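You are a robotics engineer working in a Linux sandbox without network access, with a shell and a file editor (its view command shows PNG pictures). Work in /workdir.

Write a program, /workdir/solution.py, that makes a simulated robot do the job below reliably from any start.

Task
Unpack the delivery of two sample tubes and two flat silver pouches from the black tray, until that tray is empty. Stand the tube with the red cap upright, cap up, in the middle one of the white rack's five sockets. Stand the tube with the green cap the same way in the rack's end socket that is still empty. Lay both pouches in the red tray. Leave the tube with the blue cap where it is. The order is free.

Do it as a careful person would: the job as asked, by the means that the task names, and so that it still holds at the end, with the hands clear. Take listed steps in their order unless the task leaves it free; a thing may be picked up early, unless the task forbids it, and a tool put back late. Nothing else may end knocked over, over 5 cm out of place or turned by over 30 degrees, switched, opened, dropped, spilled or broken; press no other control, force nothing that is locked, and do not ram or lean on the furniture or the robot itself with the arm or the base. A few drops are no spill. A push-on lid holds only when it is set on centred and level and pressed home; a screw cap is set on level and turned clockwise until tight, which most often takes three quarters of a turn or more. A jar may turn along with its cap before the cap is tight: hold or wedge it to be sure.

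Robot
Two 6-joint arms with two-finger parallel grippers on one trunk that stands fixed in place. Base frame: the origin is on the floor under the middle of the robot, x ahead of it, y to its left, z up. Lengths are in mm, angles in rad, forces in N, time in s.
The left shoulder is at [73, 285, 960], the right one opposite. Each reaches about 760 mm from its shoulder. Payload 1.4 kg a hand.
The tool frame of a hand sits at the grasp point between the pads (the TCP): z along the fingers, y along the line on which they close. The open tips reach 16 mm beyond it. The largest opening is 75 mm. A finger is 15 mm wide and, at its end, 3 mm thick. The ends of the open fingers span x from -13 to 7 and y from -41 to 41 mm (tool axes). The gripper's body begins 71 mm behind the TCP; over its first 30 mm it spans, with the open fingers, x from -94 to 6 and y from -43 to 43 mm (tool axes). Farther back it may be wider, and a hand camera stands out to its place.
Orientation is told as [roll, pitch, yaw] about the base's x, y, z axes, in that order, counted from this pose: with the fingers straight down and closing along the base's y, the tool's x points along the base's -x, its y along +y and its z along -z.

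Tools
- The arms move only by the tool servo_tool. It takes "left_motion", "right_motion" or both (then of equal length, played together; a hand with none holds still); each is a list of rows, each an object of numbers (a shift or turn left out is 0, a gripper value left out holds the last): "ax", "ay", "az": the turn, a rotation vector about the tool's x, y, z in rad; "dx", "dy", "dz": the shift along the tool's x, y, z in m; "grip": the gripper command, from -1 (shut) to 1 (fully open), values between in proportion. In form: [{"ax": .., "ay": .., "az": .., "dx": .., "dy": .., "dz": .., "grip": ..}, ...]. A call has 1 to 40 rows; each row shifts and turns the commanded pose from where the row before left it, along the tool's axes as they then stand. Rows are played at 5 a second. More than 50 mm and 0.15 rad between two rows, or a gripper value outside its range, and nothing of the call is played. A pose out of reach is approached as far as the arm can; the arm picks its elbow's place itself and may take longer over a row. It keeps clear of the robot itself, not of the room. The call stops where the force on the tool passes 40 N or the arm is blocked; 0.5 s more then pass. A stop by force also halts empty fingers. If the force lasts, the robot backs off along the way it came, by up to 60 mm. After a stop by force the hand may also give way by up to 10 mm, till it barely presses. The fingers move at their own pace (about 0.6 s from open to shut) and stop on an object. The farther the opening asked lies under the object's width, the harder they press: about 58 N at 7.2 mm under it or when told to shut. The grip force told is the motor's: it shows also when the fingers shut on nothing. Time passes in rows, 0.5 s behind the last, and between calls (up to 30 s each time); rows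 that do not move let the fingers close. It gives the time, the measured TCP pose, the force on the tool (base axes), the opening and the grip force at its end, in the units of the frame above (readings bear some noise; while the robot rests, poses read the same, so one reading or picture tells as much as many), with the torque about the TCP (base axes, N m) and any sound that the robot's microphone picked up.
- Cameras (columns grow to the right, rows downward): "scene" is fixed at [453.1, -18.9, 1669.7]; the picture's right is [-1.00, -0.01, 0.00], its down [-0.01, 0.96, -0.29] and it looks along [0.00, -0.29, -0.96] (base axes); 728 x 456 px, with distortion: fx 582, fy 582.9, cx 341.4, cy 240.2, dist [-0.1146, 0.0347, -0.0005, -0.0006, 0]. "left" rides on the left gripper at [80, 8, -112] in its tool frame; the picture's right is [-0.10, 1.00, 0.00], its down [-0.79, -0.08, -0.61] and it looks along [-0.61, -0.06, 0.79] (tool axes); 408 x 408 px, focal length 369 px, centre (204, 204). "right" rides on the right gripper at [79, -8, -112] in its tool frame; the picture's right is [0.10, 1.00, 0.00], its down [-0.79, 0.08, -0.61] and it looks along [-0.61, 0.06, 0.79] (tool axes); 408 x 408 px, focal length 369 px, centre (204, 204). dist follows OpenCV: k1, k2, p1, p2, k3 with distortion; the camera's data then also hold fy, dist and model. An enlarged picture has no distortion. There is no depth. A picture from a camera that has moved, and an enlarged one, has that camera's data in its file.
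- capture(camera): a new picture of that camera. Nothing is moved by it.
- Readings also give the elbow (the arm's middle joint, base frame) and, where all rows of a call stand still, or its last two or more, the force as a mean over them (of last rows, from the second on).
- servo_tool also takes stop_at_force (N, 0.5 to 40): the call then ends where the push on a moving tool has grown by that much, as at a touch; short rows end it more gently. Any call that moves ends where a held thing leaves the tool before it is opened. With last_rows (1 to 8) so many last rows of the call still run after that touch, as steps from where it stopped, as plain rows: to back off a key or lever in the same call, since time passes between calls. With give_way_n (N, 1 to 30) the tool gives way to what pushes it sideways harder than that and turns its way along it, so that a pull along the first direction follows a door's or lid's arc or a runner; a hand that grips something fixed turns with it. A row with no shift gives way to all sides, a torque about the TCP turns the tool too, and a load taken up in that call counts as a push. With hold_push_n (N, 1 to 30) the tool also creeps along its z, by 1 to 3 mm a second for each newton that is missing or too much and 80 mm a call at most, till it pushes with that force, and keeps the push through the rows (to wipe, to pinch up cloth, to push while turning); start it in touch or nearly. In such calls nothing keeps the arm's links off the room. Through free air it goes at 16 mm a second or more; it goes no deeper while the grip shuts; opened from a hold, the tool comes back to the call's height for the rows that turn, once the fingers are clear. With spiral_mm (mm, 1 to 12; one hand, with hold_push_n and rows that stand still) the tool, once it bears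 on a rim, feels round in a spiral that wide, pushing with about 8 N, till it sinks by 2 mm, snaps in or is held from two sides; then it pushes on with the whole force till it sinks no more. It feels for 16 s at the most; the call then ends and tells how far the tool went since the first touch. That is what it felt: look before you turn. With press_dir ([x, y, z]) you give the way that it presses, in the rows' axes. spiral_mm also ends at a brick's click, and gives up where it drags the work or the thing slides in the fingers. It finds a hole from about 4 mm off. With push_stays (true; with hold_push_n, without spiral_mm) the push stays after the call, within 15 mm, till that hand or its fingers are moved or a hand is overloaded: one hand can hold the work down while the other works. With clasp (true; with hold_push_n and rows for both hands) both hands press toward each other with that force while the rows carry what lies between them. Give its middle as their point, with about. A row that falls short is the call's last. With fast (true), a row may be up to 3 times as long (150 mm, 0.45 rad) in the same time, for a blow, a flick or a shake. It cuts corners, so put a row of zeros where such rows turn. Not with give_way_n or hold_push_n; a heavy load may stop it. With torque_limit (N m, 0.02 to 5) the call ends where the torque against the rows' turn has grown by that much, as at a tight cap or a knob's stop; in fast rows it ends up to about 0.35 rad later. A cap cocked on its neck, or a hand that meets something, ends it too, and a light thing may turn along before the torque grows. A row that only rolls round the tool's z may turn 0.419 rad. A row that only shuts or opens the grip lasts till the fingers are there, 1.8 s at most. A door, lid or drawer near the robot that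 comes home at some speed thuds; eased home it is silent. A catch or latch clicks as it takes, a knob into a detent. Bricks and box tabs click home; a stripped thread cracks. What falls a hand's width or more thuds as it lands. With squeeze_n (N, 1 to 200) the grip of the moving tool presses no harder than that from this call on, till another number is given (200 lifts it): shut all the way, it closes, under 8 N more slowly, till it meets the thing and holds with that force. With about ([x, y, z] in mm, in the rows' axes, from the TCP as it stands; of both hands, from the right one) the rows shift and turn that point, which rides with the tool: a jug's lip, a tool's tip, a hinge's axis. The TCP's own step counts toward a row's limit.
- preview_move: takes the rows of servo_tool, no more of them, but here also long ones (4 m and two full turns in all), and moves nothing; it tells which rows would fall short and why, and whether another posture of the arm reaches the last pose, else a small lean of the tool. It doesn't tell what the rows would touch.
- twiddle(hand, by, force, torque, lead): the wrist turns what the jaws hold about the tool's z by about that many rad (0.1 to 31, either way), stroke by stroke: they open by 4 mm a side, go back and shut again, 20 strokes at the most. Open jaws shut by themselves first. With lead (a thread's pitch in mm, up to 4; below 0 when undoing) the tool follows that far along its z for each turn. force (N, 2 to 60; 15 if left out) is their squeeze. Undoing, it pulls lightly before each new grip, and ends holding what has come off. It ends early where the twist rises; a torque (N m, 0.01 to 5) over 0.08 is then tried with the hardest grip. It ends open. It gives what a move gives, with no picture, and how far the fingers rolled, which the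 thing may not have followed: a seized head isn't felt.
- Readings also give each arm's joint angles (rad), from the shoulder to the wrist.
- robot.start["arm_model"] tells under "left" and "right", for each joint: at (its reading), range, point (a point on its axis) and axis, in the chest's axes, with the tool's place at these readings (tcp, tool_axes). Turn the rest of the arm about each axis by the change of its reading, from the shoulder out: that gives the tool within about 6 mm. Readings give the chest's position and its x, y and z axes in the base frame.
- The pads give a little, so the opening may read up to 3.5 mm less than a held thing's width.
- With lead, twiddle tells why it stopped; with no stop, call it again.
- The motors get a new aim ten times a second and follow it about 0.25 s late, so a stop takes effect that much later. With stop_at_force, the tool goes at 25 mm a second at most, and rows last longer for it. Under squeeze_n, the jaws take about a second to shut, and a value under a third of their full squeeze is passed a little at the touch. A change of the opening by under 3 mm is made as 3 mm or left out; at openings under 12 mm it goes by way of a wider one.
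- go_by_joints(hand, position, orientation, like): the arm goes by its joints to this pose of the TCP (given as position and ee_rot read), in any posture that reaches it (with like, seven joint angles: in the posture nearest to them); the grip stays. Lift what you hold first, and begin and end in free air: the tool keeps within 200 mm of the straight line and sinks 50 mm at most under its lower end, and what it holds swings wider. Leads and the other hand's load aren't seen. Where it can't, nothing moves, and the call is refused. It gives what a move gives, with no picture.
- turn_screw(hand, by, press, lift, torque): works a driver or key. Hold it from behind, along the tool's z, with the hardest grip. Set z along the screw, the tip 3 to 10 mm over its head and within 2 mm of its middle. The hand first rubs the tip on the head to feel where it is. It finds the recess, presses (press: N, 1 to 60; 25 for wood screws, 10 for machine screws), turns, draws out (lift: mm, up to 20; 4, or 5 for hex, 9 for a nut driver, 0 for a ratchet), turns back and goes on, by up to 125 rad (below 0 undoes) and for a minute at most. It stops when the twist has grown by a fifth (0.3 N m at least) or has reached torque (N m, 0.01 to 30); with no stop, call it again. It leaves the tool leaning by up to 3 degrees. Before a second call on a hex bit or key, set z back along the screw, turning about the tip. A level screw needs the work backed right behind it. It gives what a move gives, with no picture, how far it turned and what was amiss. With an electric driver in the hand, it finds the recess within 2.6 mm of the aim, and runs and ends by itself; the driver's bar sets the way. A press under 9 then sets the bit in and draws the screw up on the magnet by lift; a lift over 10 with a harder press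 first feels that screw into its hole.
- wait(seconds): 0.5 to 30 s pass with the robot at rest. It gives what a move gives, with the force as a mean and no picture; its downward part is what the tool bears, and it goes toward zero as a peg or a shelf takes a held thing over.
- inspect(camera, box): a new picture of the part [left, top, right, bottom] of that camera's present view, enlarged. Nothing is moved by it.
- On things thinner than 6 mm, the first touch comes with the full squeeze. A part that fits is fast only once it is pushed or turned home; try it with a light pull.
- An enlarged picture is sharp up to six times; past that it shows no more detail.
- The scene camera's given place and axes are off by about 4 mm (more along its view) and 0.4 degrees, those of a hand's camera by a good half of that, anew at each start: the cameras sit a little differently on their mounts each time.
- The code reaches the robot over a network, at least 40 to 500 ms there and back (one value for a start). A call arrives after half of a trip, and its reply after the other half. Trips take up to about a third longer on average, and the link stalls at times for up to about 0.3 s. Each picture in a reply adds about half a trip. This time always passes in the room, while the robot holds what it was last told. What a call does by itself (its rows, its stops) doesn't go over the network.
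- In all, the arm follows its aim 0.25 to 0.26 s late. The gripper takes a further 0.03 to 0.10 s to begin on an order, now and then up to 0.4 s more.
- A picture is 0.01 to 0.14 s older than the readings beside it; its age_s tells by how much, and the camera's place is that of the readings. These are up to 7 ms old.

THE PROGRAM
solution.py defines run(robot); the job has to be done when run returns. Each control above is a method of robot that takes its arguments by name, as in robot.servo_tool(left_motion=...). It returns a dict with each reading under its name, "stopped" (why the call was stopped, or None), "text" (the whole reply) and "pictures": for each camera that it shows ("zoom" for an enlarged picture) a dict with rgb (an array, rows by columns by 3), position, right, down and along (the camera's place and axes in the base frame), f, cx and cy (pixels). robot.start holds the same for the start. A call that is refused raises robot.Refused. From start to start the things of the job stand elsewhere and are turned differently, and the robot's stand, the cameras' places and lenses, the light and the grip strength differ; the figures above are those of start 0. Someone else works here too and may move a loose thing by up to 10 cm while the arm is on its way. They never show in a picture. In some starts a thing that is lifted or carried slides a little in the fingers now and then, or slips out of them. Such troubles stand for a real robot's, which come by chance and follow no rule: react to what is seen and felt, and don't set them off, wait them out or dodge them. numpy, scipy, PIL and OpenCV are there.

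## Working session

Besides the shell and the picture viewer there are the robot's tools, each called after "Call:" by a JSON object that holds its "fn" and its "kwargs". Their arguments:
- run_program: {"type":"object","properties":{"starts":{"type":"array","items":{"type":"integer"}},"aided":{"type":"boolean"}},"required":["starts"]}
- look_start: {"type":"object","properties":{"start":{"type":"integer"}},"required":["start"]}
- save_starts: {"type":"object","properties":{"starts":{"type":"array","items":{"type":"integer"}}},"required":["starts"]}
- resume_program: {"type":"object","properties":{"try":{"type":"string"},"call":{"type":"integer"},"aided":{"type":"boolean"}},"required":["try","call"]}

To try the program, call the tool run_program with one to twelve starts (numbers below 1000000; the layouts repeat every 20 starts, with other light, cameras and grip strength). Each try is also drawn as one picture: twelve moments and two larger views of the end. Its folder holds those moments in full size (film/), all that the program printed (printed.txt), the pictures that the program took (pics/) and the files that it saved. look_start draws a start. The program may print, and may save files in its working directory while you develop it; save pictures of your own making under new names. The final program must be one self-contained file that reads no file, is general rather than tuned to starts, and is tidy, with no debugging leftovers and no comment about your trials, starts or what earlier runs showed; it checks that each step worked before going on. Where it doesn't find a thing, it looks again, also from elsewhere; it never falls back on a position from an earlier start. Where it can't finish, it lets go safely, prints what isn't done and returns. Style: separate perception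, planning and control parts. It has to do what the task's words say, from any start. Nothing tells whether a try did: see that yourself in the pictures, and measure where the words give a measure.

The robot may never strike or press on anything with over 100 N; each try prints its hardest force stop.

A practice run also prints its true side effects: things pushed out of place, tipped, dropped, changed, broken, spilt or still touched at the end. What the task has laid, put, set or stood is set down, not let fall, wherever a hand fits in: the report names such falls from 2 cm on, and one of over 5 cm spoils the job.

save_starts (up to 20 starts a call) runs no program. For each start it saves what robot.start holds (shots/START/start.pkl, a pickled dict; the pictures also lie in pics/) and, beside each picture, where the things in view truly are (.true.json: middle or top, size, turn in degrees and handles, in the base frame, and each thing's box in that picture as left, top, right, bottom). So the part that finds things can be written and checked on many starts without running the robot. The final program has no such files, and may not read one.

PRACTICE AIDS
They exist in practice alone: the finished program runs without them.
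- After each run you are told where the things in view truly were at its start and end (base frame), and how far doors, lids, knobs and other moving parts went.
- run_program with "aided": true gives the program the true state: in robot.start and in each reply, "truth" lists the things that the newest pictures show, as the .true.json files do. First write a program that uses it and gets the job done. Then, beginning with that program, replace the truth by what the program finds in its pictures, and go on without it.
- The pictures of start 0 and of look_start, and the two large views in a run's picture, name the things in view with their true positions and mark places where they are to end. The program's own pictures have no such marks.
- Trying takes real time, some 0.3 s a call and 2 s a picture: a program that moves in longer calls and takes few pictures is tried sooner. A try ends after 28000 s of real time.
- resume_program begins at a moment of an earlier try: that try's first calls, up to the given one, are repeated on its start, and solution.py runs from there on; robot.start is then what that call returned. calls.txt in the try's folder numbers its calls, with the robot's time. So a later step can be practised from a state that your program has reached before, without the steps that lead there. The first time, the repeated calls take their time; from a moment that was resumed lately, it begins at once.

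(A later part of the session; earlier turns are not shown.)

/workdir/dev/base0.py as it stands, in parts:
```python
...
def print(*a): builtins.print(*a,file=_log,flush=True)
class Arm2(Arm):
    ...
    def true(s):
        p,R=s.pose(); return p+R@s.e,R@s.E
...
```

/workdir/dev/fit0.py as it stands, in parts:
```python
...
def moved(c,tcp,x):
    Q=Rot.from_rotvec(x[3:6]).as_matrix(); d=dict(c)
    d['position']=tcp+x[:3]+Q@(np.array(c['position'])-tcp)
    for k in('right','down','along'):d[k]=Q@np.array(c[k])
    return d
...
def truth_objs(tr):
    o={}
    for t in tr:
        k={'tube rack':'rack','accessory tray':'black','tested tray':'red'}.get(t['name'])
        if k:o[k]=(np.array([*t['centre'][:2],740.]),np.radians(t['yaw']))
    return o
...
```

```bash
cd /workdir; mkdir -p src; cat > src/0_head.py <<'EOF'
"""Unpack two sample tubes and two pouches from the black tray.

Parts: geometry, perception (pictures -> places of things and of the hand),
planning (places -> hand poses), control (hand poses -> robot calls), the job.
Lengths are in mm, angles in rad.
"""
from dataclasses import dataclass, field

import cv2
import numpy as np

# ----------------------------------------------------------------------------
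# Geometry
# ----------------------------------------------------------------------------

UP = np.array([0.0, 0.0, 1.0])
FINGERS_DOWN = np.diag([-1.0, 1.0, -1.0])
DEG = np.pi / 180


def turn(vector):
    return cv2.Rodrigues(np.asarray(vector, float))[0]


def turn_vector(matrix):
    return cv2.Rodrigues(np.ascontiguousarray(matrix))[0].ravel()


def unit(vector):
    return vector / (np.linalg.norm(vector, axis=-1, keepdims=True) + 1e-12)


def wrap(angle, period=2 * np.pi):
    return (angle + period / 2) % period - period / 2


def bearing(vector):
    return float(np.arctan2(vector[1], vector[0]))


def level(angle):
    """The level unit vector with this bearing."""
    return np.array([np.cos(angle), np.sin(angle), 0.0])


def apart(a, b):
    """Distance between two points as seen from above."""
    return float(np.hypot(a[0] - b[0], a[1] - b[1]))


def lean(axis):
    """Angle between an axis and the vertical."""
    return float(np.arccos(np.clip(axis[2], -1, 1)))


def swing(a, b):
    """The shortest turn that takes unit vector a to unit vector b."""
    normal = np.cross(a, b)
    return turn(unit(normal) * np.arctan2(np.linalg.norm(normal), a @ b))


@dataclass(frozen=True, eq=False)
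class Pose:
    p: np.ndarray
    R: np.ndarray = field(default_factory=lambda: np.eye(3))

    @staticmethod
    def flat(x, y, z, yaw=0.0):
        return Pose(np.array([x, y, z], float), turn(UP * yaw))

    @property
    def yaw(self):
        return bearing(self.R[:, 0])

    @property
    def axis(self):
        return self.R[:, 2]

    def __mul__(self, other):
        return Pose(self.p + self.R @ other.p, self.R @ other.R)

    def inverse(self):
        return Pose(-self.R.T @ self.p, self.R.T)

    def outer(self, points):
        return np.asarray(points, float) @ self.R.T + self.p

    def inner(self, points):
        return (np.asarray(points, float) - self.p) @ self.R

    def shifted(self, shift):
        return Pose(self.p + shift, self.R)

    def at_height(self, z):
        return Pose(np.array([self.p[0], self.p[1], z]), self.R)

    def toward(self, other, share):
        return Pose(self.p + share * (other.p - self.p),
                    self.R @ turn(share * turn_vector(self.R.T @ other.R)))

    def angle_to(self, other):
        return float(np.linalg.norm(turn_vector(self.R.T @ other.R)))


EOF
cat > src/1_vision.py <<'EOF'
# ----------------------------------------------------------------------------
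# Perception: pictures, shapes and fitting
# ----------------------------------------------------------------------------

class View:
    """A picture with its lens, the pose of its camera and a mask of usable pixels."""

    def __init__(self, picture):
        self.rgb = cv2.GaussianBlur(np.asarray(picture["rgb"], np.float32), (0, 0), 0.8)
        axes = np.array([picture["right"], picture["down"], picture["along"]], float).T
        u, _, vt = np.linalg.svd(axes)
        self.pose = Pose(np.array(picture["position"], float), u @ vt)
        self.focal = np.array([picture["f"], picture.get("fy", picture["f"])], float)
        self.centre = np.array([picture["cx"], picture["cy"]], float)
        self.dist = np.array(picture.get("dist", np.zeros(5)), float)
        self.usable = np.ones(self.rgb.shape[:2], np.uint8)
        self._channels = {}

    def pixels(self, local):
        """Pixels of points given in the camera's frame; far outside for unseen ones."""
        depth = np.maximum(local[..., 2], 1.0)
        x, y = local[..., 0] / depth, local[..., 1] / depth
        r2 = x * x + y * y
        if self.dist.any():
            k1, k2, p1, p2, k3 = self.dist
            gain = np.where(r2 < 1.5, 1 + r2 * (k1 + r2 * (k2 + r2 * k3)), 1.0)
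            x, y = (x * gain + 2 * p1 * x * y + p2 * (r2 + 2 * x * x),
                    y * gain + 2 * p2 * x * y + p1 * (r2 + 2 * y * y))
        return np.clip(np.stack([x, y], -1) * self.focal + self.centre, -9000, 9000)

    def project(self, points):
        return self.pixels(self.pose.inner(points))

    def ray(self, pixel):
        seen = ((np.asarray(pixel, float) - self.centre) / self.focal).reshape(1, 1, 2)
        x, y = cv2.undistortPoints(seen, np.eye(3), self.dist).ravel()
        return self.pose.R @ unit(np.array([x, y, 1.0]))

    def on_level(self, pixel, z):
        ray = self.ray(pixel)
        return self.pose.p + ray * (z - self.pose.p[2]) / min(ray[2], -1e-3)

    @staticmethod
    def sample(image, pixels):
        at = np.asarray(pixels, np.float32) - 0.5
        return cv2.remap(image, at[..., 0], at[..., 1], cv2.INTER_LINEAR,
                         borderMode=cv2.BORDER_REPLICATE)

    def sees(self, pixels, border=2):
        height, width = self.usable.shape
        u, v = pixels[..., 0], pixels[..., 1]
        inside = (u > border) & (u < width - border) & (v > border) & (v < height - border)
        return inside & (self.usable[np.clip(v, 0, height - 1).astype(int),
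                                     np.clip(u, 0, width - 1).astype(int)] > 0)

    def silhouette(self, points, margin=0):
        """Mask of the convex hull of these points."""
        mask = np.zeros_like(self.usable)
        local = self.pose.inner(points)
        local = local[local[:, 2] > 15]
        if len(local) >= 3:
            hull = cv2.convexHull(self.pixels(local).astype(np.int32))
            cv2.fillConvexPoly(mask, hull, 1)
            if margin:
                cv2.polylines(mask, [hull], True, 1, 2 * margin)
        return mask > 0

    def channel(self, name):
        """An image that is high on things of that kind and steps down at their edges."""
        if name not in self._channels:
            r, g, b = cv2.split(self.rgb)
            self._channels[name] = {
                "dark": lambda: -(r + g) / 200,
                "white": lambda: b / 100,
                "red": lambda: (r - 1.3 * g) / 70,
                "green": lambda: (g - 1.2 * r) / 60,
                "blue": lambda: (b - 1.2 * r) / 80,
            }[name]()
        return self._channels[name]

    def coloured(self, name):
        """Mask of the strongly red, green or blue pixels."""
        r, g, b = cv2.split(self.rgb + 4)
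        if name == "red":
            return (r > 2.25 * g) & (r > 2.0 * b) & (r > 55)
        if name == "green":
            return (g > 1.55 * r) & (g > 1.1 * b) & (g > 45)
        return (b > 2.2 * r) & (b > 1.25 * g) & (g > 1.35 * r) & (b > 60)


def block(low, high):
    return np.array([[x, y, z] for x in (low[0], high[0]) for y in (low[1], high[1])
                     for z in (low[2], high[2])], float)


def rounded_outline(half_x, half_y, radius, spacing):
    """Points and outward normals round a rectangle with rounded corners."""
    points, normals = [], []
    for side, (out, along) in enumerate([(half_x, half_y), (half_y, half_x)] * 2):
        frame = turn(UP * side * np.pi / 2)
        straight = along - radius
        for s in np.linspace(-straight, straight, int(2 * straight / spacing) + 1):
            points.append(frame @ [out, s, 0])
            normals.append(frame[:, 0])
        for angle in (22 * DEG, 45 * DEG, 68 * DEG):
            points.append(frame @ ([out - radius, straight, 0] + radius * level(angle)))
            normals.append(frame @ level(angle))
    return np.array(points), np.array(normals)


def inset(x, y, half_x, half_y):
    """How far inside a rectangle these points lie (below 0 outside)."""
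    return np.minimum(half_x - np.abs(x), half_y - np.abs(y))


class Tray:
    """An open tray; its origin is under its middle."""
    FLOOR = 4.0

    def __init__(self, half_x, half_y, height, corner, foot_inset, foot_z, channel):
        self.half = np.array([half_x, half_y])
        self.height, self.channel = height, channel
        self.radius = float(np.hypot(half_x, half_y))
        rim, self.normals = rounded_outline(half_x, half_y, corner, 6)
        self.rings = np.stack([rim + UP * height, rim - self.normals * foot_inset + UP * foot_z])
        self.hull = self.rings.reshape(-1, 3)

    def edges(self, eye):
        """Points of the outline as seen from eye, outward directions and tangents."""
        rays = self.rings - eye
        outermost = ((rays * self.normals).sum(-1) / np.maximum(-rays[..., 2], 1)).argmax(0)
        points = self.rings[outermost, np.arange(len(self.normals))]
        return points, self.normals, np.cross(UP, self.normals)

    def pattern(self, x, y):
        depth = inset(x, y, *self.half)
        return (depth > 0) & (depth < 12), (depth < -2) & (depth > -14)


class Rack:
    """Five square sockets in a row along x; its origin is under its middle."""
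    channel = "white"
    height, FLOOR, PITCH, radius = 40.0, 5.0, 40.0, 118.0
    half = np.array([107.0, 30.0])
    BOXES = ([((-107, -30, 0), (107, 30, 5)), ((-100, 14, 5), (100, 18, 40)),
              ((-100, -18, 5), (100, -14, 40))]
             + [((c - 6, -14, 5), (c + 6, 14, 40)) for c in range(-100, 101, 40)])
    hull = np.vstack([block((-107, -30, 0), (107, 30, 5)), block((-106, -18, 5), (106, 18, 40))])

    def __init__(self):
        lines = []
        for s in (1, -1):
            lines += [((-98, 18 * s, 40), (98, 18 * s, 40), (0, s, 0), 4),
                      ((106 * s, -12, 40), (106 * s, 12, 40), (s, 0, 0), 2),
                      ((-105, 30 * s, 5), (105, 30 * s, 5), (0, s, 0), 6)]
            for c in range(-80, 81, 40):
                lines += [((c - 12, 14 * s, 40), (c + 12, 14 * s, 40), (0, -s, 0), 4),
                          ((c + 14 * s, -12, 40), (c + 14 * s, 12, 40), (-s, 0, 0), 3)]
        samples = []
        for a, b, normal, spacing in lines:
            a, b = np.array(a, float), np.array(b, float)
            count = int(np.linalg.norm(b - a) / spacing)
            samples += [(a + (b - a) * (i + 0.5) / count, normal, unit(b - a)) for i in range(count)]
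        self.points, self.normals, self.tangents = (np.array(c, float) for c in zip(*samples))

    def edges(self, eye):
        points = self.points.copy()
        points[(points[:, 2] < 6) & (((eye - points) * self.normals).sum(1) > 0), 2] = 0
        start = points + 0.3 * self.normals
        rays = eye - start + 1e-9
        clear = np.ones(len(points), bool)
        for low, high in self.BOXES:
            near, far = (low - start) / rays, (high - start) / rays
            enter, leave = np.minimum(near, far).max(1), np.maximum(near, far).min(1)
            clear &= ~((leave > enter) & (enter > 1e-3))
        return points[clear], self.normals[clear], self.tangents[clear]

    def pattern(self, x, y):
        depth = inset(x, y, 106, 18)
        hole = (inset(wrap(x, self.PITCH), y, 14, 14) > 0) & (np.abs(x) < 100)
        return (depth > 0) & ~hole, hole | ((depth < 0) & (depth > -10) & (np.abs(y) < 18))


class Cylinder:
    """A cylinder round z."""

    def __init__(self, radius, low, high, channel, ends=(True, True)):
        self.radius, self.low, self.high = radius, low, high
        self.channel, self.ends = channel, ends
        self.normals = np.array([level(a) for a in np.arange(0, 360, 9) * DEG])
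        self.hull = np.vstack([self.normals * radius + UP * z for z in (low, high)])

    def edges(self, eye):
        points, outward, tangents = [], [], []
        facing = self.normals @ eye > self.radius
        for z, sign, wanted in zip((self.low, self.high), (-1, 1), self.ends):
            normals = self.normals[facing != ((eye[2] - z) * sign > 0)]
            if wanted:
                points.append(normals * self.radius + UP * z)
                outward.append(normals + UP * sign)
                tangents.append(np.cross(UP, normals))
        distance = np.hypot(eye[0], eye[1])
        if distance > self.radius:
            heights = np.arange(self.low + 1.5, self.high - 1, 2.0)[:, None]
            for sign in (-1, 1):
                normal = level(bearing(eye) + sign * np.arccos(self.radius / distance))
                points.append(normal * self.radius + UP * heights)
                outward.append(np.tile(normal, (len(heights), 1)))
                tangents.append(np.tile(UP, (len(heights), 1)))
        return np.vstack(points), np.vstack(outward), np.vstack(tangents)


BLACK_TRAY = Tray(139.5, 149.5, 28.3, 12.0, 1.5, 4.0, "dark")
RED_TRAY = Tray(90.5, 70.5, 28.5, 14.0, 3.0, 1.5, "red")
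FIXTURES = {"black tray": BLACK_TRAY, "red tray": RED_TRAY, "rack": Rack()}
RACK = FIXTURES["rack"]

# A tube's origin is the middle of its foot.
TUBE_LENGTH, CAP_HEIGHT, CAP_RADIUS = 85.0, 11.0, 11.6
CAP_MIDDLE = TUBE_LENGTH - CAP_HEIGHT / 2
CAPS = {colour: Cylinder(CAP_RADIUS, TUBE_LENGTH - CAP_HEIGHT, TUBE_LENGTH, colour)
        for colour in ("red", "green", "blue")}
TUBE = Cylinder(CAP_RADIUS, 0.0, TUBE_LENGTH, None)
POUCH_HALF, POUCH_THICKNESS = np.array([69.0, 47.0]), 12.0


@dataclass
class Edges:
    """Where the outline of one shape was found in a picture."""
    points: np.ndarray
    normals: np.ndarray
    found: np.ndarray
    weights: np.ndarray

    def misses(self, view, local):
        return ((view.pixels(local.outer(self.points)) - self.found) * self.normals).sum(1)


def find_edges(view, shape, local, reach, free=None):
    """Seek a shape's outline within reach pixels; local is its pose in the camera's frame."""
    points, outward, tangents = shape.edges(local.inner(np.zeros(3)))
    pixels = view.pixels(local.outer(points))
    keep = view.sees(pixels, 3) & (local.outer(points)[:, 2] > 20)
    if free is not None:
        keep[keep] = free[pixels[keep, 1].astype(int), pixels[keep, 0].astype(int)]
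    points, outward, tangents, pixels = points[keep], outward[keep], tangents[keep], pixels[keep]
    if not len(points):
        return Edges(points, pixels, pixels, np.zeros(0))
    along = unit(view.pixels(local.outer(points + 0.5 * tangents)) - pixels)
    normals = np.stack([-along[:, 1], along[:, 0]], 1)
    outside = view.pixels(local.outer(points + 0.5 * outward)) - pixels
    normals *= np.sign((outside * normals).sum(1))[:, None]
    steps = np.arange(-reach - 1.5, reach + 1.6, 0.5)
    lines = pixels[:, None] + normals[:, None] * steps[:, None]
    image = view.channel(shape.channel)
    profile = sum(view.sample(image, lines + along[:, None] * s) for s in (-1.5, 0, 1.5)) / 3
    drop, steps = profile[:, :-4] - profile[:, 4:], steps[2:-2]
    merit = np.minimum(drop, 0.3 + 0.05 * drop) * np.exp(-0.5 * (steps / reach) ** 2)
    rows, best = np.arange(len(points)), merit[:, 1:-1].argmax(1) + 1
    for _ in range(3):
        here = drop[rows, best]
        best = np.clip(best + (drop[rows, best + 1] > here) - (drop[rows, best - 1] > here),
                       1, len(steps) - 2)
    before, peak, after = drop[rows, best - 1], drop[rows, best], drop[rows, best + 1]
    fine = 0.5 * (before - after) / np.minimum(before - 2 * peak + after, -1e-6)
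    offsets = steps[best] + 0.5 * np.clip(fine, -1, 1)
    return Edges(points, normals, pixels + normals * offsets[:, None],
                 np.clip((peak - 0.04) / 0.1, 0, 1))


@dataclass
class Fit:
    x: np.ndarray
    covariance: np.ndarray
    matched: np.ndarray
    sought: np.ndarray

    @property
    def shares(self):
        return self.matched / np.maximum(self.sought, 1)


def fit_shapes(view, shapes, place, mean, covariance, reaches, guess=None, free=None):
    """Fit parameters x, under a Gaussian prior, so that the shapes' outlines lie on edges.

    place(x) gives each shape's pose in the camera's frame.
    """
    x = np.array(mean if guess is None else guess, float)
    prior = np.linalg.inv(covariance)
    nudges = np.sqrt(np.diag(covariance)) * 1e-3
    free = free or [None] * len(shapes)
    for reach in reaches:
        edges = [find_edges(view, shape, local, reach, mask)
                 for shape, local, mask in zip(shapes, place(x), free)]

        def misses(at):
            return [e.misses(view, local) for e, local in zip(edges, place(at))]

        strength = np.concatenate([e.weights for e in edges])
        here = np.concatenate(misses(x))
        slope = np.stack([(np.concatenate(misses(x + step)) - here) / step.sum()
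                          for step in np.diag(nudges)], 1)
        change = np.zeros_like(x)
        for _ in range(5):
            weights = 0.5 * strength / (1 + ((here + slope @ change) / (reach / 3)) ** 2) ** 2
            information = (slope.T * weights) @ slope + prior
            change = -np.linalg.solve(information, (slope.T * weights) @ here + prior @ (x - mean))
        x = x + change
    matched = [(e.weights * (np.abs(m) < 1.5)).sum() for e, m in zip(edges, misses(x))]
    return Fit(x, np.linalg.inv(information), np.array(matched),
               np.array([len(e.weights) for e in edges]))


def spread(*deviations):
    return np.diag(np.square(np.array(deviations, float)))


class Plan:
    """A view redrawn as seen from above, true to scale on one level."""

    def __init__(self, view, z, region, step):
        (x0, y0), (x1, y1) = region
        self.view, self.z, self.step = view, z, step
        self.x, self.y = np.meshgrid(np.arange(x0, x1, step), np.arange(y0, y1, step))
        self.pixels = view.project(np.stack([self.x, self.y, np.full_like(self.x, z)], -1))
        self.seen = view.sees(self.pixels)

    def redraw(self, image):
        return self.view.sample(np.asarray(image, np.float32), self.pixels)

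    def best_match(self, evidence, pattern, radius, angles):
        """Score and pose of the pattern that has most evidence inside and least around it."""
        count = int(radius / self.step) + 1
        x, y = np.meshgrid(*[np.arange(-count, count + 1) * self.step] * 2)
        evidence = np.where(self.seen, evidence, 0).astype(np.float32)
        best = (-np.inf, None)
        for angle in angles:
            c, s = np.cos(angle), np.sin(angle)
            inside, around = pattern(c * x + s * y, c * y - s * x)
            kernel = (inside / inside.sum() - around / around.sum()).astype(np.float32)
            scores = cv2.filter2D(evidence, -1, kernel, borderType=cv2.BORDER_CONSTANT)
            at = np.unravel_index(scores.argmax(), scores.shape)
            if scores[at] > best[0]:
                best = (float(scores[at]), Pose.flat(self.x[at], self.y[at], self.z, angle))
        return best


def around(point, radius):
    return (point[0] - radius, point[1] - radius), (point[0] + radius, point[1] + radius)


def search_fixture(view, shape, bench, region, angles=None):
    """Score and rough pose of a tray or the rack."""
    step = 2.0 if shape is RACK else 4.0
    plan = Plan(view, bench + shape.height, region, step)
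    if not plan.seen.any():
        return 0.0, None
    if shape.channel == "red":
        evidence = plan.redraw(view.coloured("red")) - 0.5
    else:
        light = np.log(plan.redraw(view.rgb[..., 2 if shape is RACK else 1]) + 15)
        usual = np.median(light[plan.seen])
        evidence = (np.clip(light - usual, -0.5, 0.9) if shape is RACK
                    else np.clip(usual - light - 0.6, -0.4, 0.5))
    if angles is None:
        angles = np.arange(-90, 90, 3 if shape is RACK else 4) * DEG
    score, pose = plan.best_match(evidence, shape.pattern, shape.radius + 20, angles)
    return score, pose.at_height(bench)


def refine_fixture(view, shape, pose, reaches=(8, 5, 3, 3), free=None, rise=0.01):
    """A fixture's pose fitted to its edges, and the fit."""
    to_camera = view.pose.inverse()
    fit = fit_shapes(view, [shape], lambda x: [to_camera * Pose.flat(*x)],
                     np.r_[pose.p, pose.yaw], spread(8, 8, rise, 4 * DEG), reaches, free=[free])
    return Pose.flat(*fit.x), fit


def find_bench(view, region, heights):
    """The height of the bench, from the size at which the black tray shows."""
    angles = np.arange(-90, 90, 6) * DEG
    found = [search_fixture(view, BLACK_TRAY, z, region, angles) for z in heights]
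    found = sorted((f for f in found if f[1]), key=lambda f: -f[0])[:3]
    fits = [refine_fixture(view, BLACK_TRAY, pose, (10, 8, 5, 3, 3), rise=40) for _, pose in found]
    fits = [(fit.matched[0], pose.p[2]) for pose, fit in fits if fit.shares[0] > 0.5]
    return max(fits)[1] if fits else None


def find_fixture(view, shape, bench, region, free=None):
    _, pose = search_fixture(view, shape, bench, region)
    if pose is None:
        return None
    pose, fit = refine_fixture(view, shape, pose, (5, 3, 3) if shape is RACK else (8, 5, 3, 3), free)
    return pose if fit.shares[0] > 0.4 and fit.matched[0] > 30 else None


EOF
cat > dev/lib.py <<'EOF'
import glob, os, pickle, json, sys, time
from PIL import Image
for _f in sorted(glob.glob('/workdir/src/*.py')): exec(compile(open(_f).read(),_f,'exec'))
np.set_printoptions(precision=2, suppress=True, linewidth=200)
def load(png):
    d=json.load(open(png[:-4]+'.json')); d['rgb']=np.array(Image.open(png).convert('RGB')); return d
def save(p,a): Image.fromarray(np.clip(a,0,255).astype('u1')).save(p)
NAMES={'tube rack':'rack','accessory tray':'black tray','tested tray':'red tray'}
def true_fix(st):
    return {NAMES[t['name']]:Pose.flat(*t['centre'][:2],740,t['yaw']*DEG) for t in json.load(open(f'/workdir/shots/{st}/pics/000_scene.true.json'))['things'] if t['name'] in NAMES}
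def start(st): return pickle.load(open(f'/workdir/shots/{st}/start.pkl','rb'))
STARTS=[i for i in range(20) if i!=11]
def overlay(view,items,s=2):
    im=cv2.resize(view.rgb.clip(0,255).astype('u1'),None,fx=s,fy=s,interpolation=cv2.INTER_CUBIC)
    for shape,pose in items:
        P=pose.outer(shape.edges(pose.inner(view.pose.p))[0])
        for u in view.project(P): cv2.circle(im,tuple((u*s-.5).round().astype(int).tolist()),1,(255,255,0),-1)
    return im
EOF
cat > /tmp/t.py <<'EOF'
exec(open('/workdir/dev/lib.py').read())
reg=((250.,-900.),(900.,150.))
for st in STARTS:
    v=View(start(st)['pictures']['scene']); T=true_fix(st); t=time.time()
    b=find_bench(v,reg,np.arange(620,880,30)); out=[]
    for k,sh in FIXTURES.items():
        sc,p=search_fixture(v,sh,b or 740,reg); p,f=refine_fixture(v,sh,p,(5,3,3))
        out.append(f'{k} {sc:.2f} {(p.p-T[k].p)[:2].round(1)} {wrap(p.yaw-T[k].yaw,np.pi)/DEG:.1f} {f.shares[0]:.2f}')
    print(st,b and round(b,1),' | '.join(out),round(time.time()-t,1))
EOF
python3 /tmp/t.py
```

```text
0 745.1 black tray 0.54 [ 8.1 -6.3] 0.1 0.93 | red tray 0.53 [26.9 -3.9] 0.8 0.51 | rack 0.58 [ 6.4 -5.6] 0.2 0.93 1.6
1 731.8 black tray 0.45 [12.   9.9] -0.1 0.62 | red tray 0.58 [27.6 12.9] -0.1 0.80 | rack 0.65 [2.4 9.8] -0.1 0.96 1.5
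2 813.0 black tray 0.57 [21.5 42.7] -0.0 0.71 | red tray 0.35 [27.6 18.4] 0.7 0.36 | rack 0.33 [11.9 21.7] -0.0 0.64 1.6
3 737.8 black tray 0.47 [-6.8 -1.2] -0.2 0.76 | red tray 0.58 [15.3 -3.5] -0.3 0.71 | rack 0.61 [-7.  -1.2] -0.2 0.96 1.6
4 813.0 black tray 0.42 [21.  10.1] -0.2 0.66 | red tray 0.40 [  2.  -41.8] 0.3 0.50 | rack 0.36 [ 47.  -22.5] 0.2 0.38 1.6
5 684.2 black tray 0.33 [ 9.5 39. ] -89.9 0.56 | red tray 0.63 [15.2 21.5] -0.2 0.49 | rack 0.48 [49.2 13.4] -0.3 0.56 1.5
6 734.5 black tray 0.54 [-4.1  3.3] 0.1 0.91 | red tray 0.56 [17.2  5.7] 0.8 0.62 | rack 0.53 [-4.8  3.3] 0.2 0.95 1.6
7 720.6 black tray 0.33 [15.9 11.3] -89.9 0.63 | red tray 0.67 [7.2 9.2] -0.1 1.00 | rack 0.58 [47.4  6.8] 0.1 0.59 1.5
8 729.9 black tray 0.39 [-4.2 -0.3] 0.1 0.77 | red tray 0.61 [17.1  4.2] -0.2 0.66 | rack 0.57 [-5.1 -0.4] 0.3 0.92 1.6
9 796.8 black tray 0.55 [ 9.  34.8] -0.1 0.71 | red tray 0.40 [31.9  9. ] -0.1 0.32 | rack 0.38 [-1.8 12.6] 0.3 0.57 1.6
10 804.7 black tray 0.63 [25.6 44.3] -0.5 0.81 | red tray 0.43 [ 28.7 -11.2] 89.3 0.51 | rack 0.47 [19.6 25.3] -0.3 0.69 1.5
12 732.9 black tray 0.53 [-6.2 -4.2] -0.3 0.82 | red tray 0.52 [ 4.4 15.5] -89.8 0.46 | rack 0.43 [-6.3 -4.2] -0.2 0.90 1.5
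13 691.6 black tray 0.37 [ 3.3 46.5] 89.9 0.39 | red tray 0.67 [14.4 17.9] 0.7 0.45 | rack 0.47 [41.2  8.2] -0.5 0.61 1.6
14 734.1 black tray 0.58 [ -0.4 -10. ] -0.6 0.92 | red tray 0.53 [ 1.6 -8.3] -0.4 1.00 | rack 0.55 [  0.5 -10.2] -0.6 0.97 1.7
15 790.3 black tray 0.49 [13.1 25.2] -0.3 0.66 | red tray 0.40 [37.8 -2. ] -0.2 0.44 | rack 0.58 [0.9 2.7] -0.9 0.65 1.4
16 799.9 black tray 0.59 [24.3 46.3] 0.5 0.74 | red tray 0.43 [23.5 38.9] -89.0 0.43 | rack 0.36 [12.  24.1] 0.4 0.63 1.4
17 629.8 black tray 0.31 [ -7.  -38.3] 90.0 0.71 | red tray 0.63 [ 6.7 37.7] -0.1 0.50 | rack 0.34 [43.4 13.5] -0.7 0.46 1.4
18 732.7 black tray 0.47 [18.6  0.8] -0.1 0.55 | red tray 0.54 [30.9  2.8] -0.1 0.77 | rack 0.49 [5.9 0.3] -0.1 0.85 1.5
19 682.0 black tray 0.31 [ 9.7 35.1] 89.8 0.45 | red tray 0.71 [ 7.4 19. ] -0.2 0.49 | rack 0.46 [45.4  5.2] -0.1 0.65 1.5
```

```bash
cd /workdir; cat > /tmp/t.py <<'EOF'
exec(open('/workdir/dev/lib.py').read())
reg=((250.,-900.),(900.,150.)); rows=[]
for st in (0,2,9):
    v=View(start(st)['pictures']['scene']); T=true_fix(st)
    plan=Plan(v,768,reg,4.); light=np.log(plan.redraw(v.rgb[...,1])+15); u=np.median(light[plan.seen])
    rows+=[plan.redraw(v.coloured('red'))*255,np.where(plan.seen,np.clip(u-light-.6,-.4,.5),0)*250+120,plan.redraw(v.rgb[...,1])]
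    print(plan.best_match(plan.redraw(v.coloured('red'))-.5,RED_TRAY.pattern,140,[T['red tray'].yaw]),T['red tray'].p)
save('/tmp/a.png',np.hstack(rows))
EOF
python3 /tmp/t.py
```

```text
(0.5434969663619995, Pose(p=array([ 534., -156.,  768.]), R=array([[-0.07, -1.  ,  0.  ],
       [ 1.  , -0.07,  0.  ],
       [ 0.  ,  0.  ,  1.  ]]))) [ 508. -150.  740.]
(0.384670227766037, Pose(p=array([ 538., -144.,  768.]), R=array([[ 0.98,  0.17,  0.  ],
       [-0.17,  0.98,  0.  ],
       [ 0.  ,  0.  ,  1.  ]]))) [ 520. -143.  740.]
(0.5357180237770081, Pose(p=array([ 498., -108.,  768.]), R=array([[ 0., -1.,  0.],
       [ 1.,  0.,  0.],
       [ 0.,  0.,  1.]]))) [ 476. -104.  740.]
```

View /tmp/a.png

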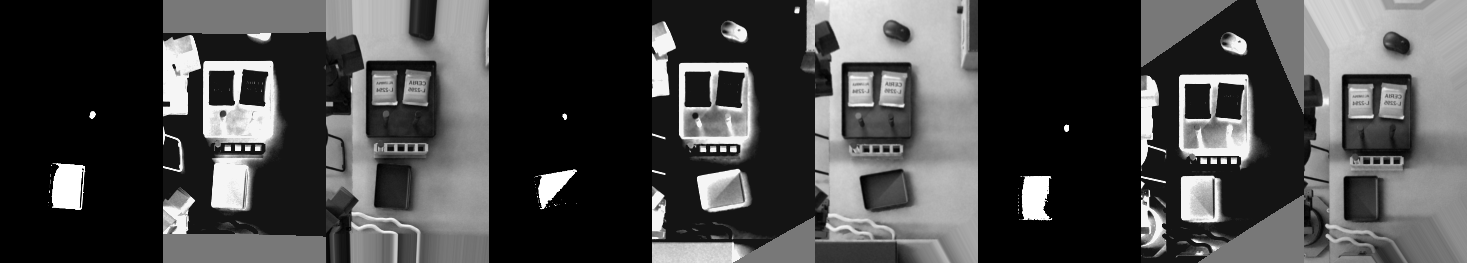

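```bash
cd /workdir; cat > /tmp/t.py <<'EOF'
exec(open('/workdir/dev/lib.py').read())
from collections import defaultdict
S=defaultdict(list)
for st in STARTS:
    v=View(start(st)['pictures']['scene']); T=true_fix(st)
    p,f=refine_fixture(v,RACK,T['rack'],(8,6,4,3,3)); pb,fb=refine_fixture(v,BLACK_TRAY,T['black tray'],(8,6,4,3,3));pr,fr=refine_fixture(v,RED_TRAY,T['red tray'],(8,6,4,3,3))
    def add(k,pose,pts): S[k].append(v.sample(v.rgb,v.project(pose.outer(np.array(pts,float)))[None])[0])
    g=lambda a,b,c,d,z:[(x,y,z) for x in np.linspace(a,b,7) for y in np.linspace(c,d,7)]
    add('redfloor',pr,g(-70,70,-50,50,4)); o,n=rounded_outline(86,66,12,10); add('redwall',pr,o+UP*28)
    o,n=rounded_outline(98,78,12,10); add('nearred',pr,o+UP*15)
    add('table',pb,g(200,300,-50,200,0)); add('shadow',pb,g(146,152,-130,130,15)); add('blackfloor',pb,g(-20,20,50,130,4)); add('blackwall',pb,g(130,136,-130,130,28))
    add('pouch',pb,g(45,90,-10,0,16)); add('pouchall',pb,g(30,100,-100,0,16)); add('racktop',p,[(x,y,40) for x in (-20,20,60) for y in (-8,0,8)])
    add('capred',pb,g(57,63,87,93,89)); add('capgreen',pb,g(-63,-57,87,93,89)); add('capblue',p,g(-83,-77,-3,3,90))
for k,L in S.items():
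    m=np.array([np.median(a,0) for a in L]); a=np.vstack(L)+4
    q=lambda x:np.percentile(x,[2,10,50,90,98]).round(2)
    print(f'{k:10}','g',q(a[:,1]).round(),'r/g',q(a[:,0]/a[:,1]),'b/g',q(a[:,2]/a[:,1]))
print(np.array([[np.median(S[k][i][:,2]/S[k][i][:,1]) for i in range(19)] for k in ('table','shadow','pouch','racktop')]))
print(np.array([[np.median(S[k][i][:,2]/S[k][i][:,0]) for i in range(19)] for k in ('table','shadow','pouch','racktop')]))
print(np.array([[np.median(S[k][i][:,1]) for i in range(19)] for k in ('table','shadow','pouch','racktop','blackfloor')]).round())
EOF
python3 /tmp/t.py
```

```text
redfloor   g [13. 18. 41. 57. 76.] r/g [2.06 2.36 2.86 3.31 3.6 ] b/g [0.73 0.77 0.85 0.92 0.96]
redwall    g [11. 17. 35. 60. 75.] r/g [1.8  2.02 2.64 3.5  3.98] b/g [0.7  0.76 0.84 0.92 0.95]
nearred    g [ 25.  39. 111. 159. 178.] r/g [1.   1.03 1.08 1.2  1.36] b/g [0.61 0.67 0.8  0.85 0.87]
table      g [104. 115. 142. 171. 178.] r/g [0.98 1.01 1.04 1.09 1.09] b/g [0.76 0.78 0.81 0.85 0.87]
shadow     g [ 26.  37.  58.  96. 124.] r/g [0.98 1.   1.06 1.13 1.15] b/g [0.66 0.69 0.75 0.82 0.95]
blackfloor g [24. 31. 50. 72. 88.] r/g [0.92 0.95 1.   1.06 1.09] b/g [0.91 0.95 0.99 1.05 1.06]
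blackwall  g [18. 24. 38. 60. 73.] r/g [0.9  0.94 1.   1.06 1.1 ] b/g [0.88 0.93 0.99 1.07 1.12]
pouch      g [105. 117. 144. 163. 171.] r/g [0.93 0.95 0.98 1.02 1.03] b/g [0.94 0.95 0.99 1.03 1.04]
pouchall   g [ 95. 120. 156. 187. 210.] r/g [0.93 0.95 0.99 1.02 1.03] b/g [0.94 0.95 0.99 1.04 1.11]
racktop    g [143. 152. 174. 199. 216.] r/g [0.96 0.97 1.   1.04 1.05] b/g [0.9  0.91 0.96 0.99 0.99]
capred     g [24. 27. 39. 56. 63.] r/g [1.89 2.48 3.11 3.68 3.93] b/g [0.77 0.79 0.84 0.9  0.92]
capgreen   g [ 69.  79.  98. 119. 133.] r/g [0.47 0.49 0.54 0.61 0.69] b/g [0.64 0.69 0.74 0.78 0.81]
capblue    g [ 46.  50.  70. 102. 116.] r/g [0.4  0.41 0.48 0.61 1.03] b/g [0.99 1.56 1.72 1.83 1.84]
[[0.83 0.83 0.79 0.82 0.77 0.78 0.87 0.82 0.84 0.82 0.8  0.84 0.75 0.79 0.79 0.8  0.83 0.79 0.81]
 [0.74 0.74 0.71 0.74 0.64 0.69 0.79 0.75 0.76 0.74 0.71 0.76 0.64 0.73 0.71 0.72 0.74 0.89 0.73]
 [1.04 1.02 0.97 1.02 0.95 0.96 1.03 1.   1.02 0.99 0.98 1.02 0.94 0.95 1.   0.98 1.01 0.97 0.98]
 [0.98 0.99 0.93 0.97 0.91 0.92 0.99 0.97 0.96 0.96 0.96 0.96 0.91 0.93 0.98 0.94 0.99 0.94 0.95]]
[[0.8  0.8  0.74 0.81 0.7  0.71 0.88 0.77 0.79 0.79 0.77 0.82 0.69 0.76 0.79 0.75 0.81 0.78 0.77]
 [0.7  0.69 0.65 0.73 0.56 0.6  0.79 0.68 0.69 0.69 0.67 0.73 0.55 0.69 0.69 0.67 0.7  0.91 0.67]
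 [1.08 1.04 0.97 1.08 0.93 0.95 1.11 1.   1.03 1.01 0.99 1.06 0.92 0.97 1.06 0.99 1.06 1.02 0.99]
 [0.98 0.99 0.9  0.99 0.87 0.88 1.04 0.94 0.93 0.96 0.96 0.96 0.87 0.93 1.01 0.92 1.01 0.98 0.95]]
[[139. 134. 155. 136. 125. 125. 169. 150. 156. 141. 146. 155. 113. 171. 105. 122. 134. 136. 134.]
 [ 47.  52.  61.  59.  32.  48.  68.  65.  64.  54.  27.  60.  40.  75.  43.  51.  44.  34.  59.]
 [136. 129. 155. 149. 135. 109. 159. 159. 144. 150. 134. 158. 110. 150. 122. 124. 140. 144. 123.]
 [179. 211. 176. 162. 148. 150. 183. 190. 170. 166. 180. 157. 146. 186. 200. 146. 188. 155. 159.]
 [ 42.  35.  81.  39.  30.  32.  56.  41.  55.  59.  58.  68.  30.  60.  27.  61.  27.  43.  36.]]
```

```bash
cd /workdir; python3 - <<'EOF'
s=open('src/1_vision.py').read()
s=s.replace('"dark": lambda: -(r + g) / 200,','"dark": lambda: (b - r - g) / 100,')
s=s.replace('''            return (r > 2.25 * g) & (r > 2.0 * b) & (r > 55)''','''            return (r > 2.1 * g) & (r > 2.0 * b) & (r > 55)''')
s=s.replace('''(g > 1.55 * r) & (g > 1.1 * b) & (g > 45)''','''(g > 1.35 * r) & (g > 1.1 * b) & (g > 45)''')
s=s.replace('''(b > 2.2 * r) & (b > 1.25 * g) & (g > 1.35 * r) & (b > 60)''','''(b > 2.2 * r) & (b > 1.3 * g) & (g > 1.35 * r) & (b > 55)''')
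s=s.replace("(depth > 0) & (depth < 12), (depth < -2) & (depth > -14)","(depth > 0) & (depth < 7), (depth < -2) & (depth > -9)")
a=s.index('    step = 2.0 if shape is RACK'); b=s.index('    if angles is None:')
s=s[:a]+'''    plan = Plan(view, bench + shape.height, region, 2.0 if shape is RACK else 3.5)
    if not plan.seen.any():
        return 0.0, None
    red, green, blue = cv2.split(np.log(plan.redraw(view.rgb) + 8))
    light, cold = green - plan.usual(green), blue - green - plan.usual(blue - green)
    if shape is RED_TRAY:
        evidence = np.clip(2 * (red - green - 0.4), -0.5, 0.5)
    elif shape is RACK:
        evidence = np.clip(light + np.minimum(2 * cold, 0.3), -0.5, 0.6)
    else:
        evidence = np.clip(np.minimum(-light - 0.3, 5 * (cold - 0.07)), -0.4, 0.4)
'''+s[b:]
s=s.replace('''    def best_match(self''','''    def usual(self, values):
        return float(np.median(values[self.seen]))

    def best_match(self''')
s=s.replace("np.arange(-90, 90, 3 if shape is RACK else 4)","np.arange(-90, 90, 3)").replace("angles = np.arange(-90, 90, 6) * DEG","angles = np.arange(-90, 90, 4.5) * DEG")
open('src/1_vision.py','w').write(s)
EOF
cat > /tmp/t.py <<'EOF'
exec(open('/workdir/dev/lib.py').read())
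reg=((250.,-900.),(900.,150.))
for st in STARTS:
    v=View(start(st)['pictures']['scene']); T=true_fix(st); t=time.time()
    b=find_bench(v,reg,np.arange(620,880,30)); out=[]
    for k,sh in FIXTURES.items():
        sc,p=search_fixture(v,sh,b or 740,reg); p,f=refine_fixture(v,sh,p,(5,3,3))
        out.append(f'{k} {sc:.2f} {(p.p-T[k].p)[:2].round(1)} {wrap(p.yaw-T[k].yaw,np.pi)/DEG:.1f} {f.shares[0]:.2f}')
    print(st,b and round(b,1),' | '.join(out),round(time.time()-t,1))
EOF
python3 /tmp/t.py
```

```text
0 746.0 black tray 0.65 [ 8.2 -5.9] 0.1 1.00 | red tray 0.86 [ 6.2 -5.5] 0.5 1.00 | rack 0.70 [ 6.3 -5.4] 0.2 0.93 2.2
1 732.9 black tray 0.42 [ 2.8 10.2] -0.0 0.66 | red tray 0.90 [ 2.9 10.7] -0.1 1.00 | rack 0.75 [2.4 9.8] -0.1 0.96 2.3
2 739.9 black tray 0.46 [ 4.6 -2.9] -0.1 0.87 | red tray 0.81 [ 4.7 -1.4] 0.1 1.00 | rack 0.47 [ 3.8 -2.7] 0.1 0.84 2.1
3 738.7 black tray 0.56 [-6.7 -1.1] -0.2 0.88 | red tray 0.85 [-6.6 -1.3] -0.4 1.00 | rack 0.76 [-7.1 -1.3] -0.2 0.95 2.1
4 634.3 black tray 0.41 [-14.6  18.5] 89.8 0.75 | red tray 0.46 [ 0.3 41.3] 0.3 0.53 | rack 0.32 [34.3 14. ] -0.5 0.42 2.3
5 683.5 black tray 0.40 [19.3  9.8] 0.2 0.56 | red tray 0.45 [ 2.9 18. ] -0.2 0.49 | rack 0.55 [49.2 13.5] -0.3 0.57 2.2
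6 734.5 black tray 0.61 [-4.1  3.3] 0.1 0.92 | red tray 0.84 [-5.2  4.8] 0.4 1.00 | rack 0.62 [-4.8  3.3] 0.2 0.95 2.2
7 738.1 black tray 0.40 [7.4 1.4] 0.1 0.77 | red tray 0.86 [6.2 3.2] -0.1 1.00 | rack 0.64 [45.5  3.6] 0.1 0.57 2.3
8 729.0 black tray 0.43 [-3.9 -0.8] 0.2 0.76 | red tray 0.88 [-5.4  0.5] -0.3 1.00 | rack 0.64 [-5.  -0.8] 0.3 0.92 2.3
9 735.9 black tray 0.54 [-0.9 -8.5] -0.2 0.82 | red tray 0.85 [-0.1 -5.6] -0.6 1.00 | rack 0.61 [-0.9 -6.8] -0.1 0.96 2.1
10 745.0 black tray 0.50 [-0.7  1. ] -0.4 0.81 | red tray 0.82 [ 2. -0.] -1.2 1.00 | rack 0.68 [-0.1  0.8] -0.5 0.97 2.3
12 732.9 black tray 0.63 [-6.2 -4.2] -0.3 0.88 | red tray 0.86 [-5.3 -3.8] 0.1 1.00 | rack 0.47 [-6.3 -4.2] -0.2 0.90 2.4
13 622.5 black tray 0.40 [ 9.6 24.2] 90.0 0.47 | red tray 0.45 [-14.1  47. ] 0.2 0.49 | rack 0.31 [50.  19.5] -0.6 0.42 2.2
14 732.7 black tray 0.48 [ -0.1 -10.8] -0.6 0.92 | red tray 0.85 [ 1.7 -8.6] -0.4 1.00 | rack 0.67 [  0.8 -10.7] -0.6 0.97 2.4
15 789.5 black tray 0.46 [-11.8  15.1] 89.6 0.44 | red tray 0.42 [ 11.3 -12.7] -0.6 0.46 | rack 0.63 [0.8 2.7] -0.8 0.66 2.4
16 719.5 black tray 0.51 [ 5.6 -1.1] 0.5 0.74 | red tray 0.81 [2.9 1.8] 0.4 1.00 | rack 0.51 [ 2.9 -1.2] 0.6 0.79 2.1
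17 735.1 black tray 0.50 [-3.2 -7.5] -0.4 0.70 | red tray 0.88 [-2.7 -4. ] -0.0 1.00 | rack 0.72 [-2.9 -4.6] -0.1 0.80 2.2
18 732.6 black tray 0.45 [7.6 0.8] -0.1 0.74 | red tray 0.81 [6.6 0.3] -0.0 1.00 | rack 0.63 [5.9 0.3] -0.1 0.85 2.3
19 733.6 black tray 0.44 [3.5 3.6] 0.1 0.83 | red tray 0.86 [1.8 3.7] -0.1 1.00 | rack 0.77 [2.2 3.6] -0.0 0.92 2.2
```

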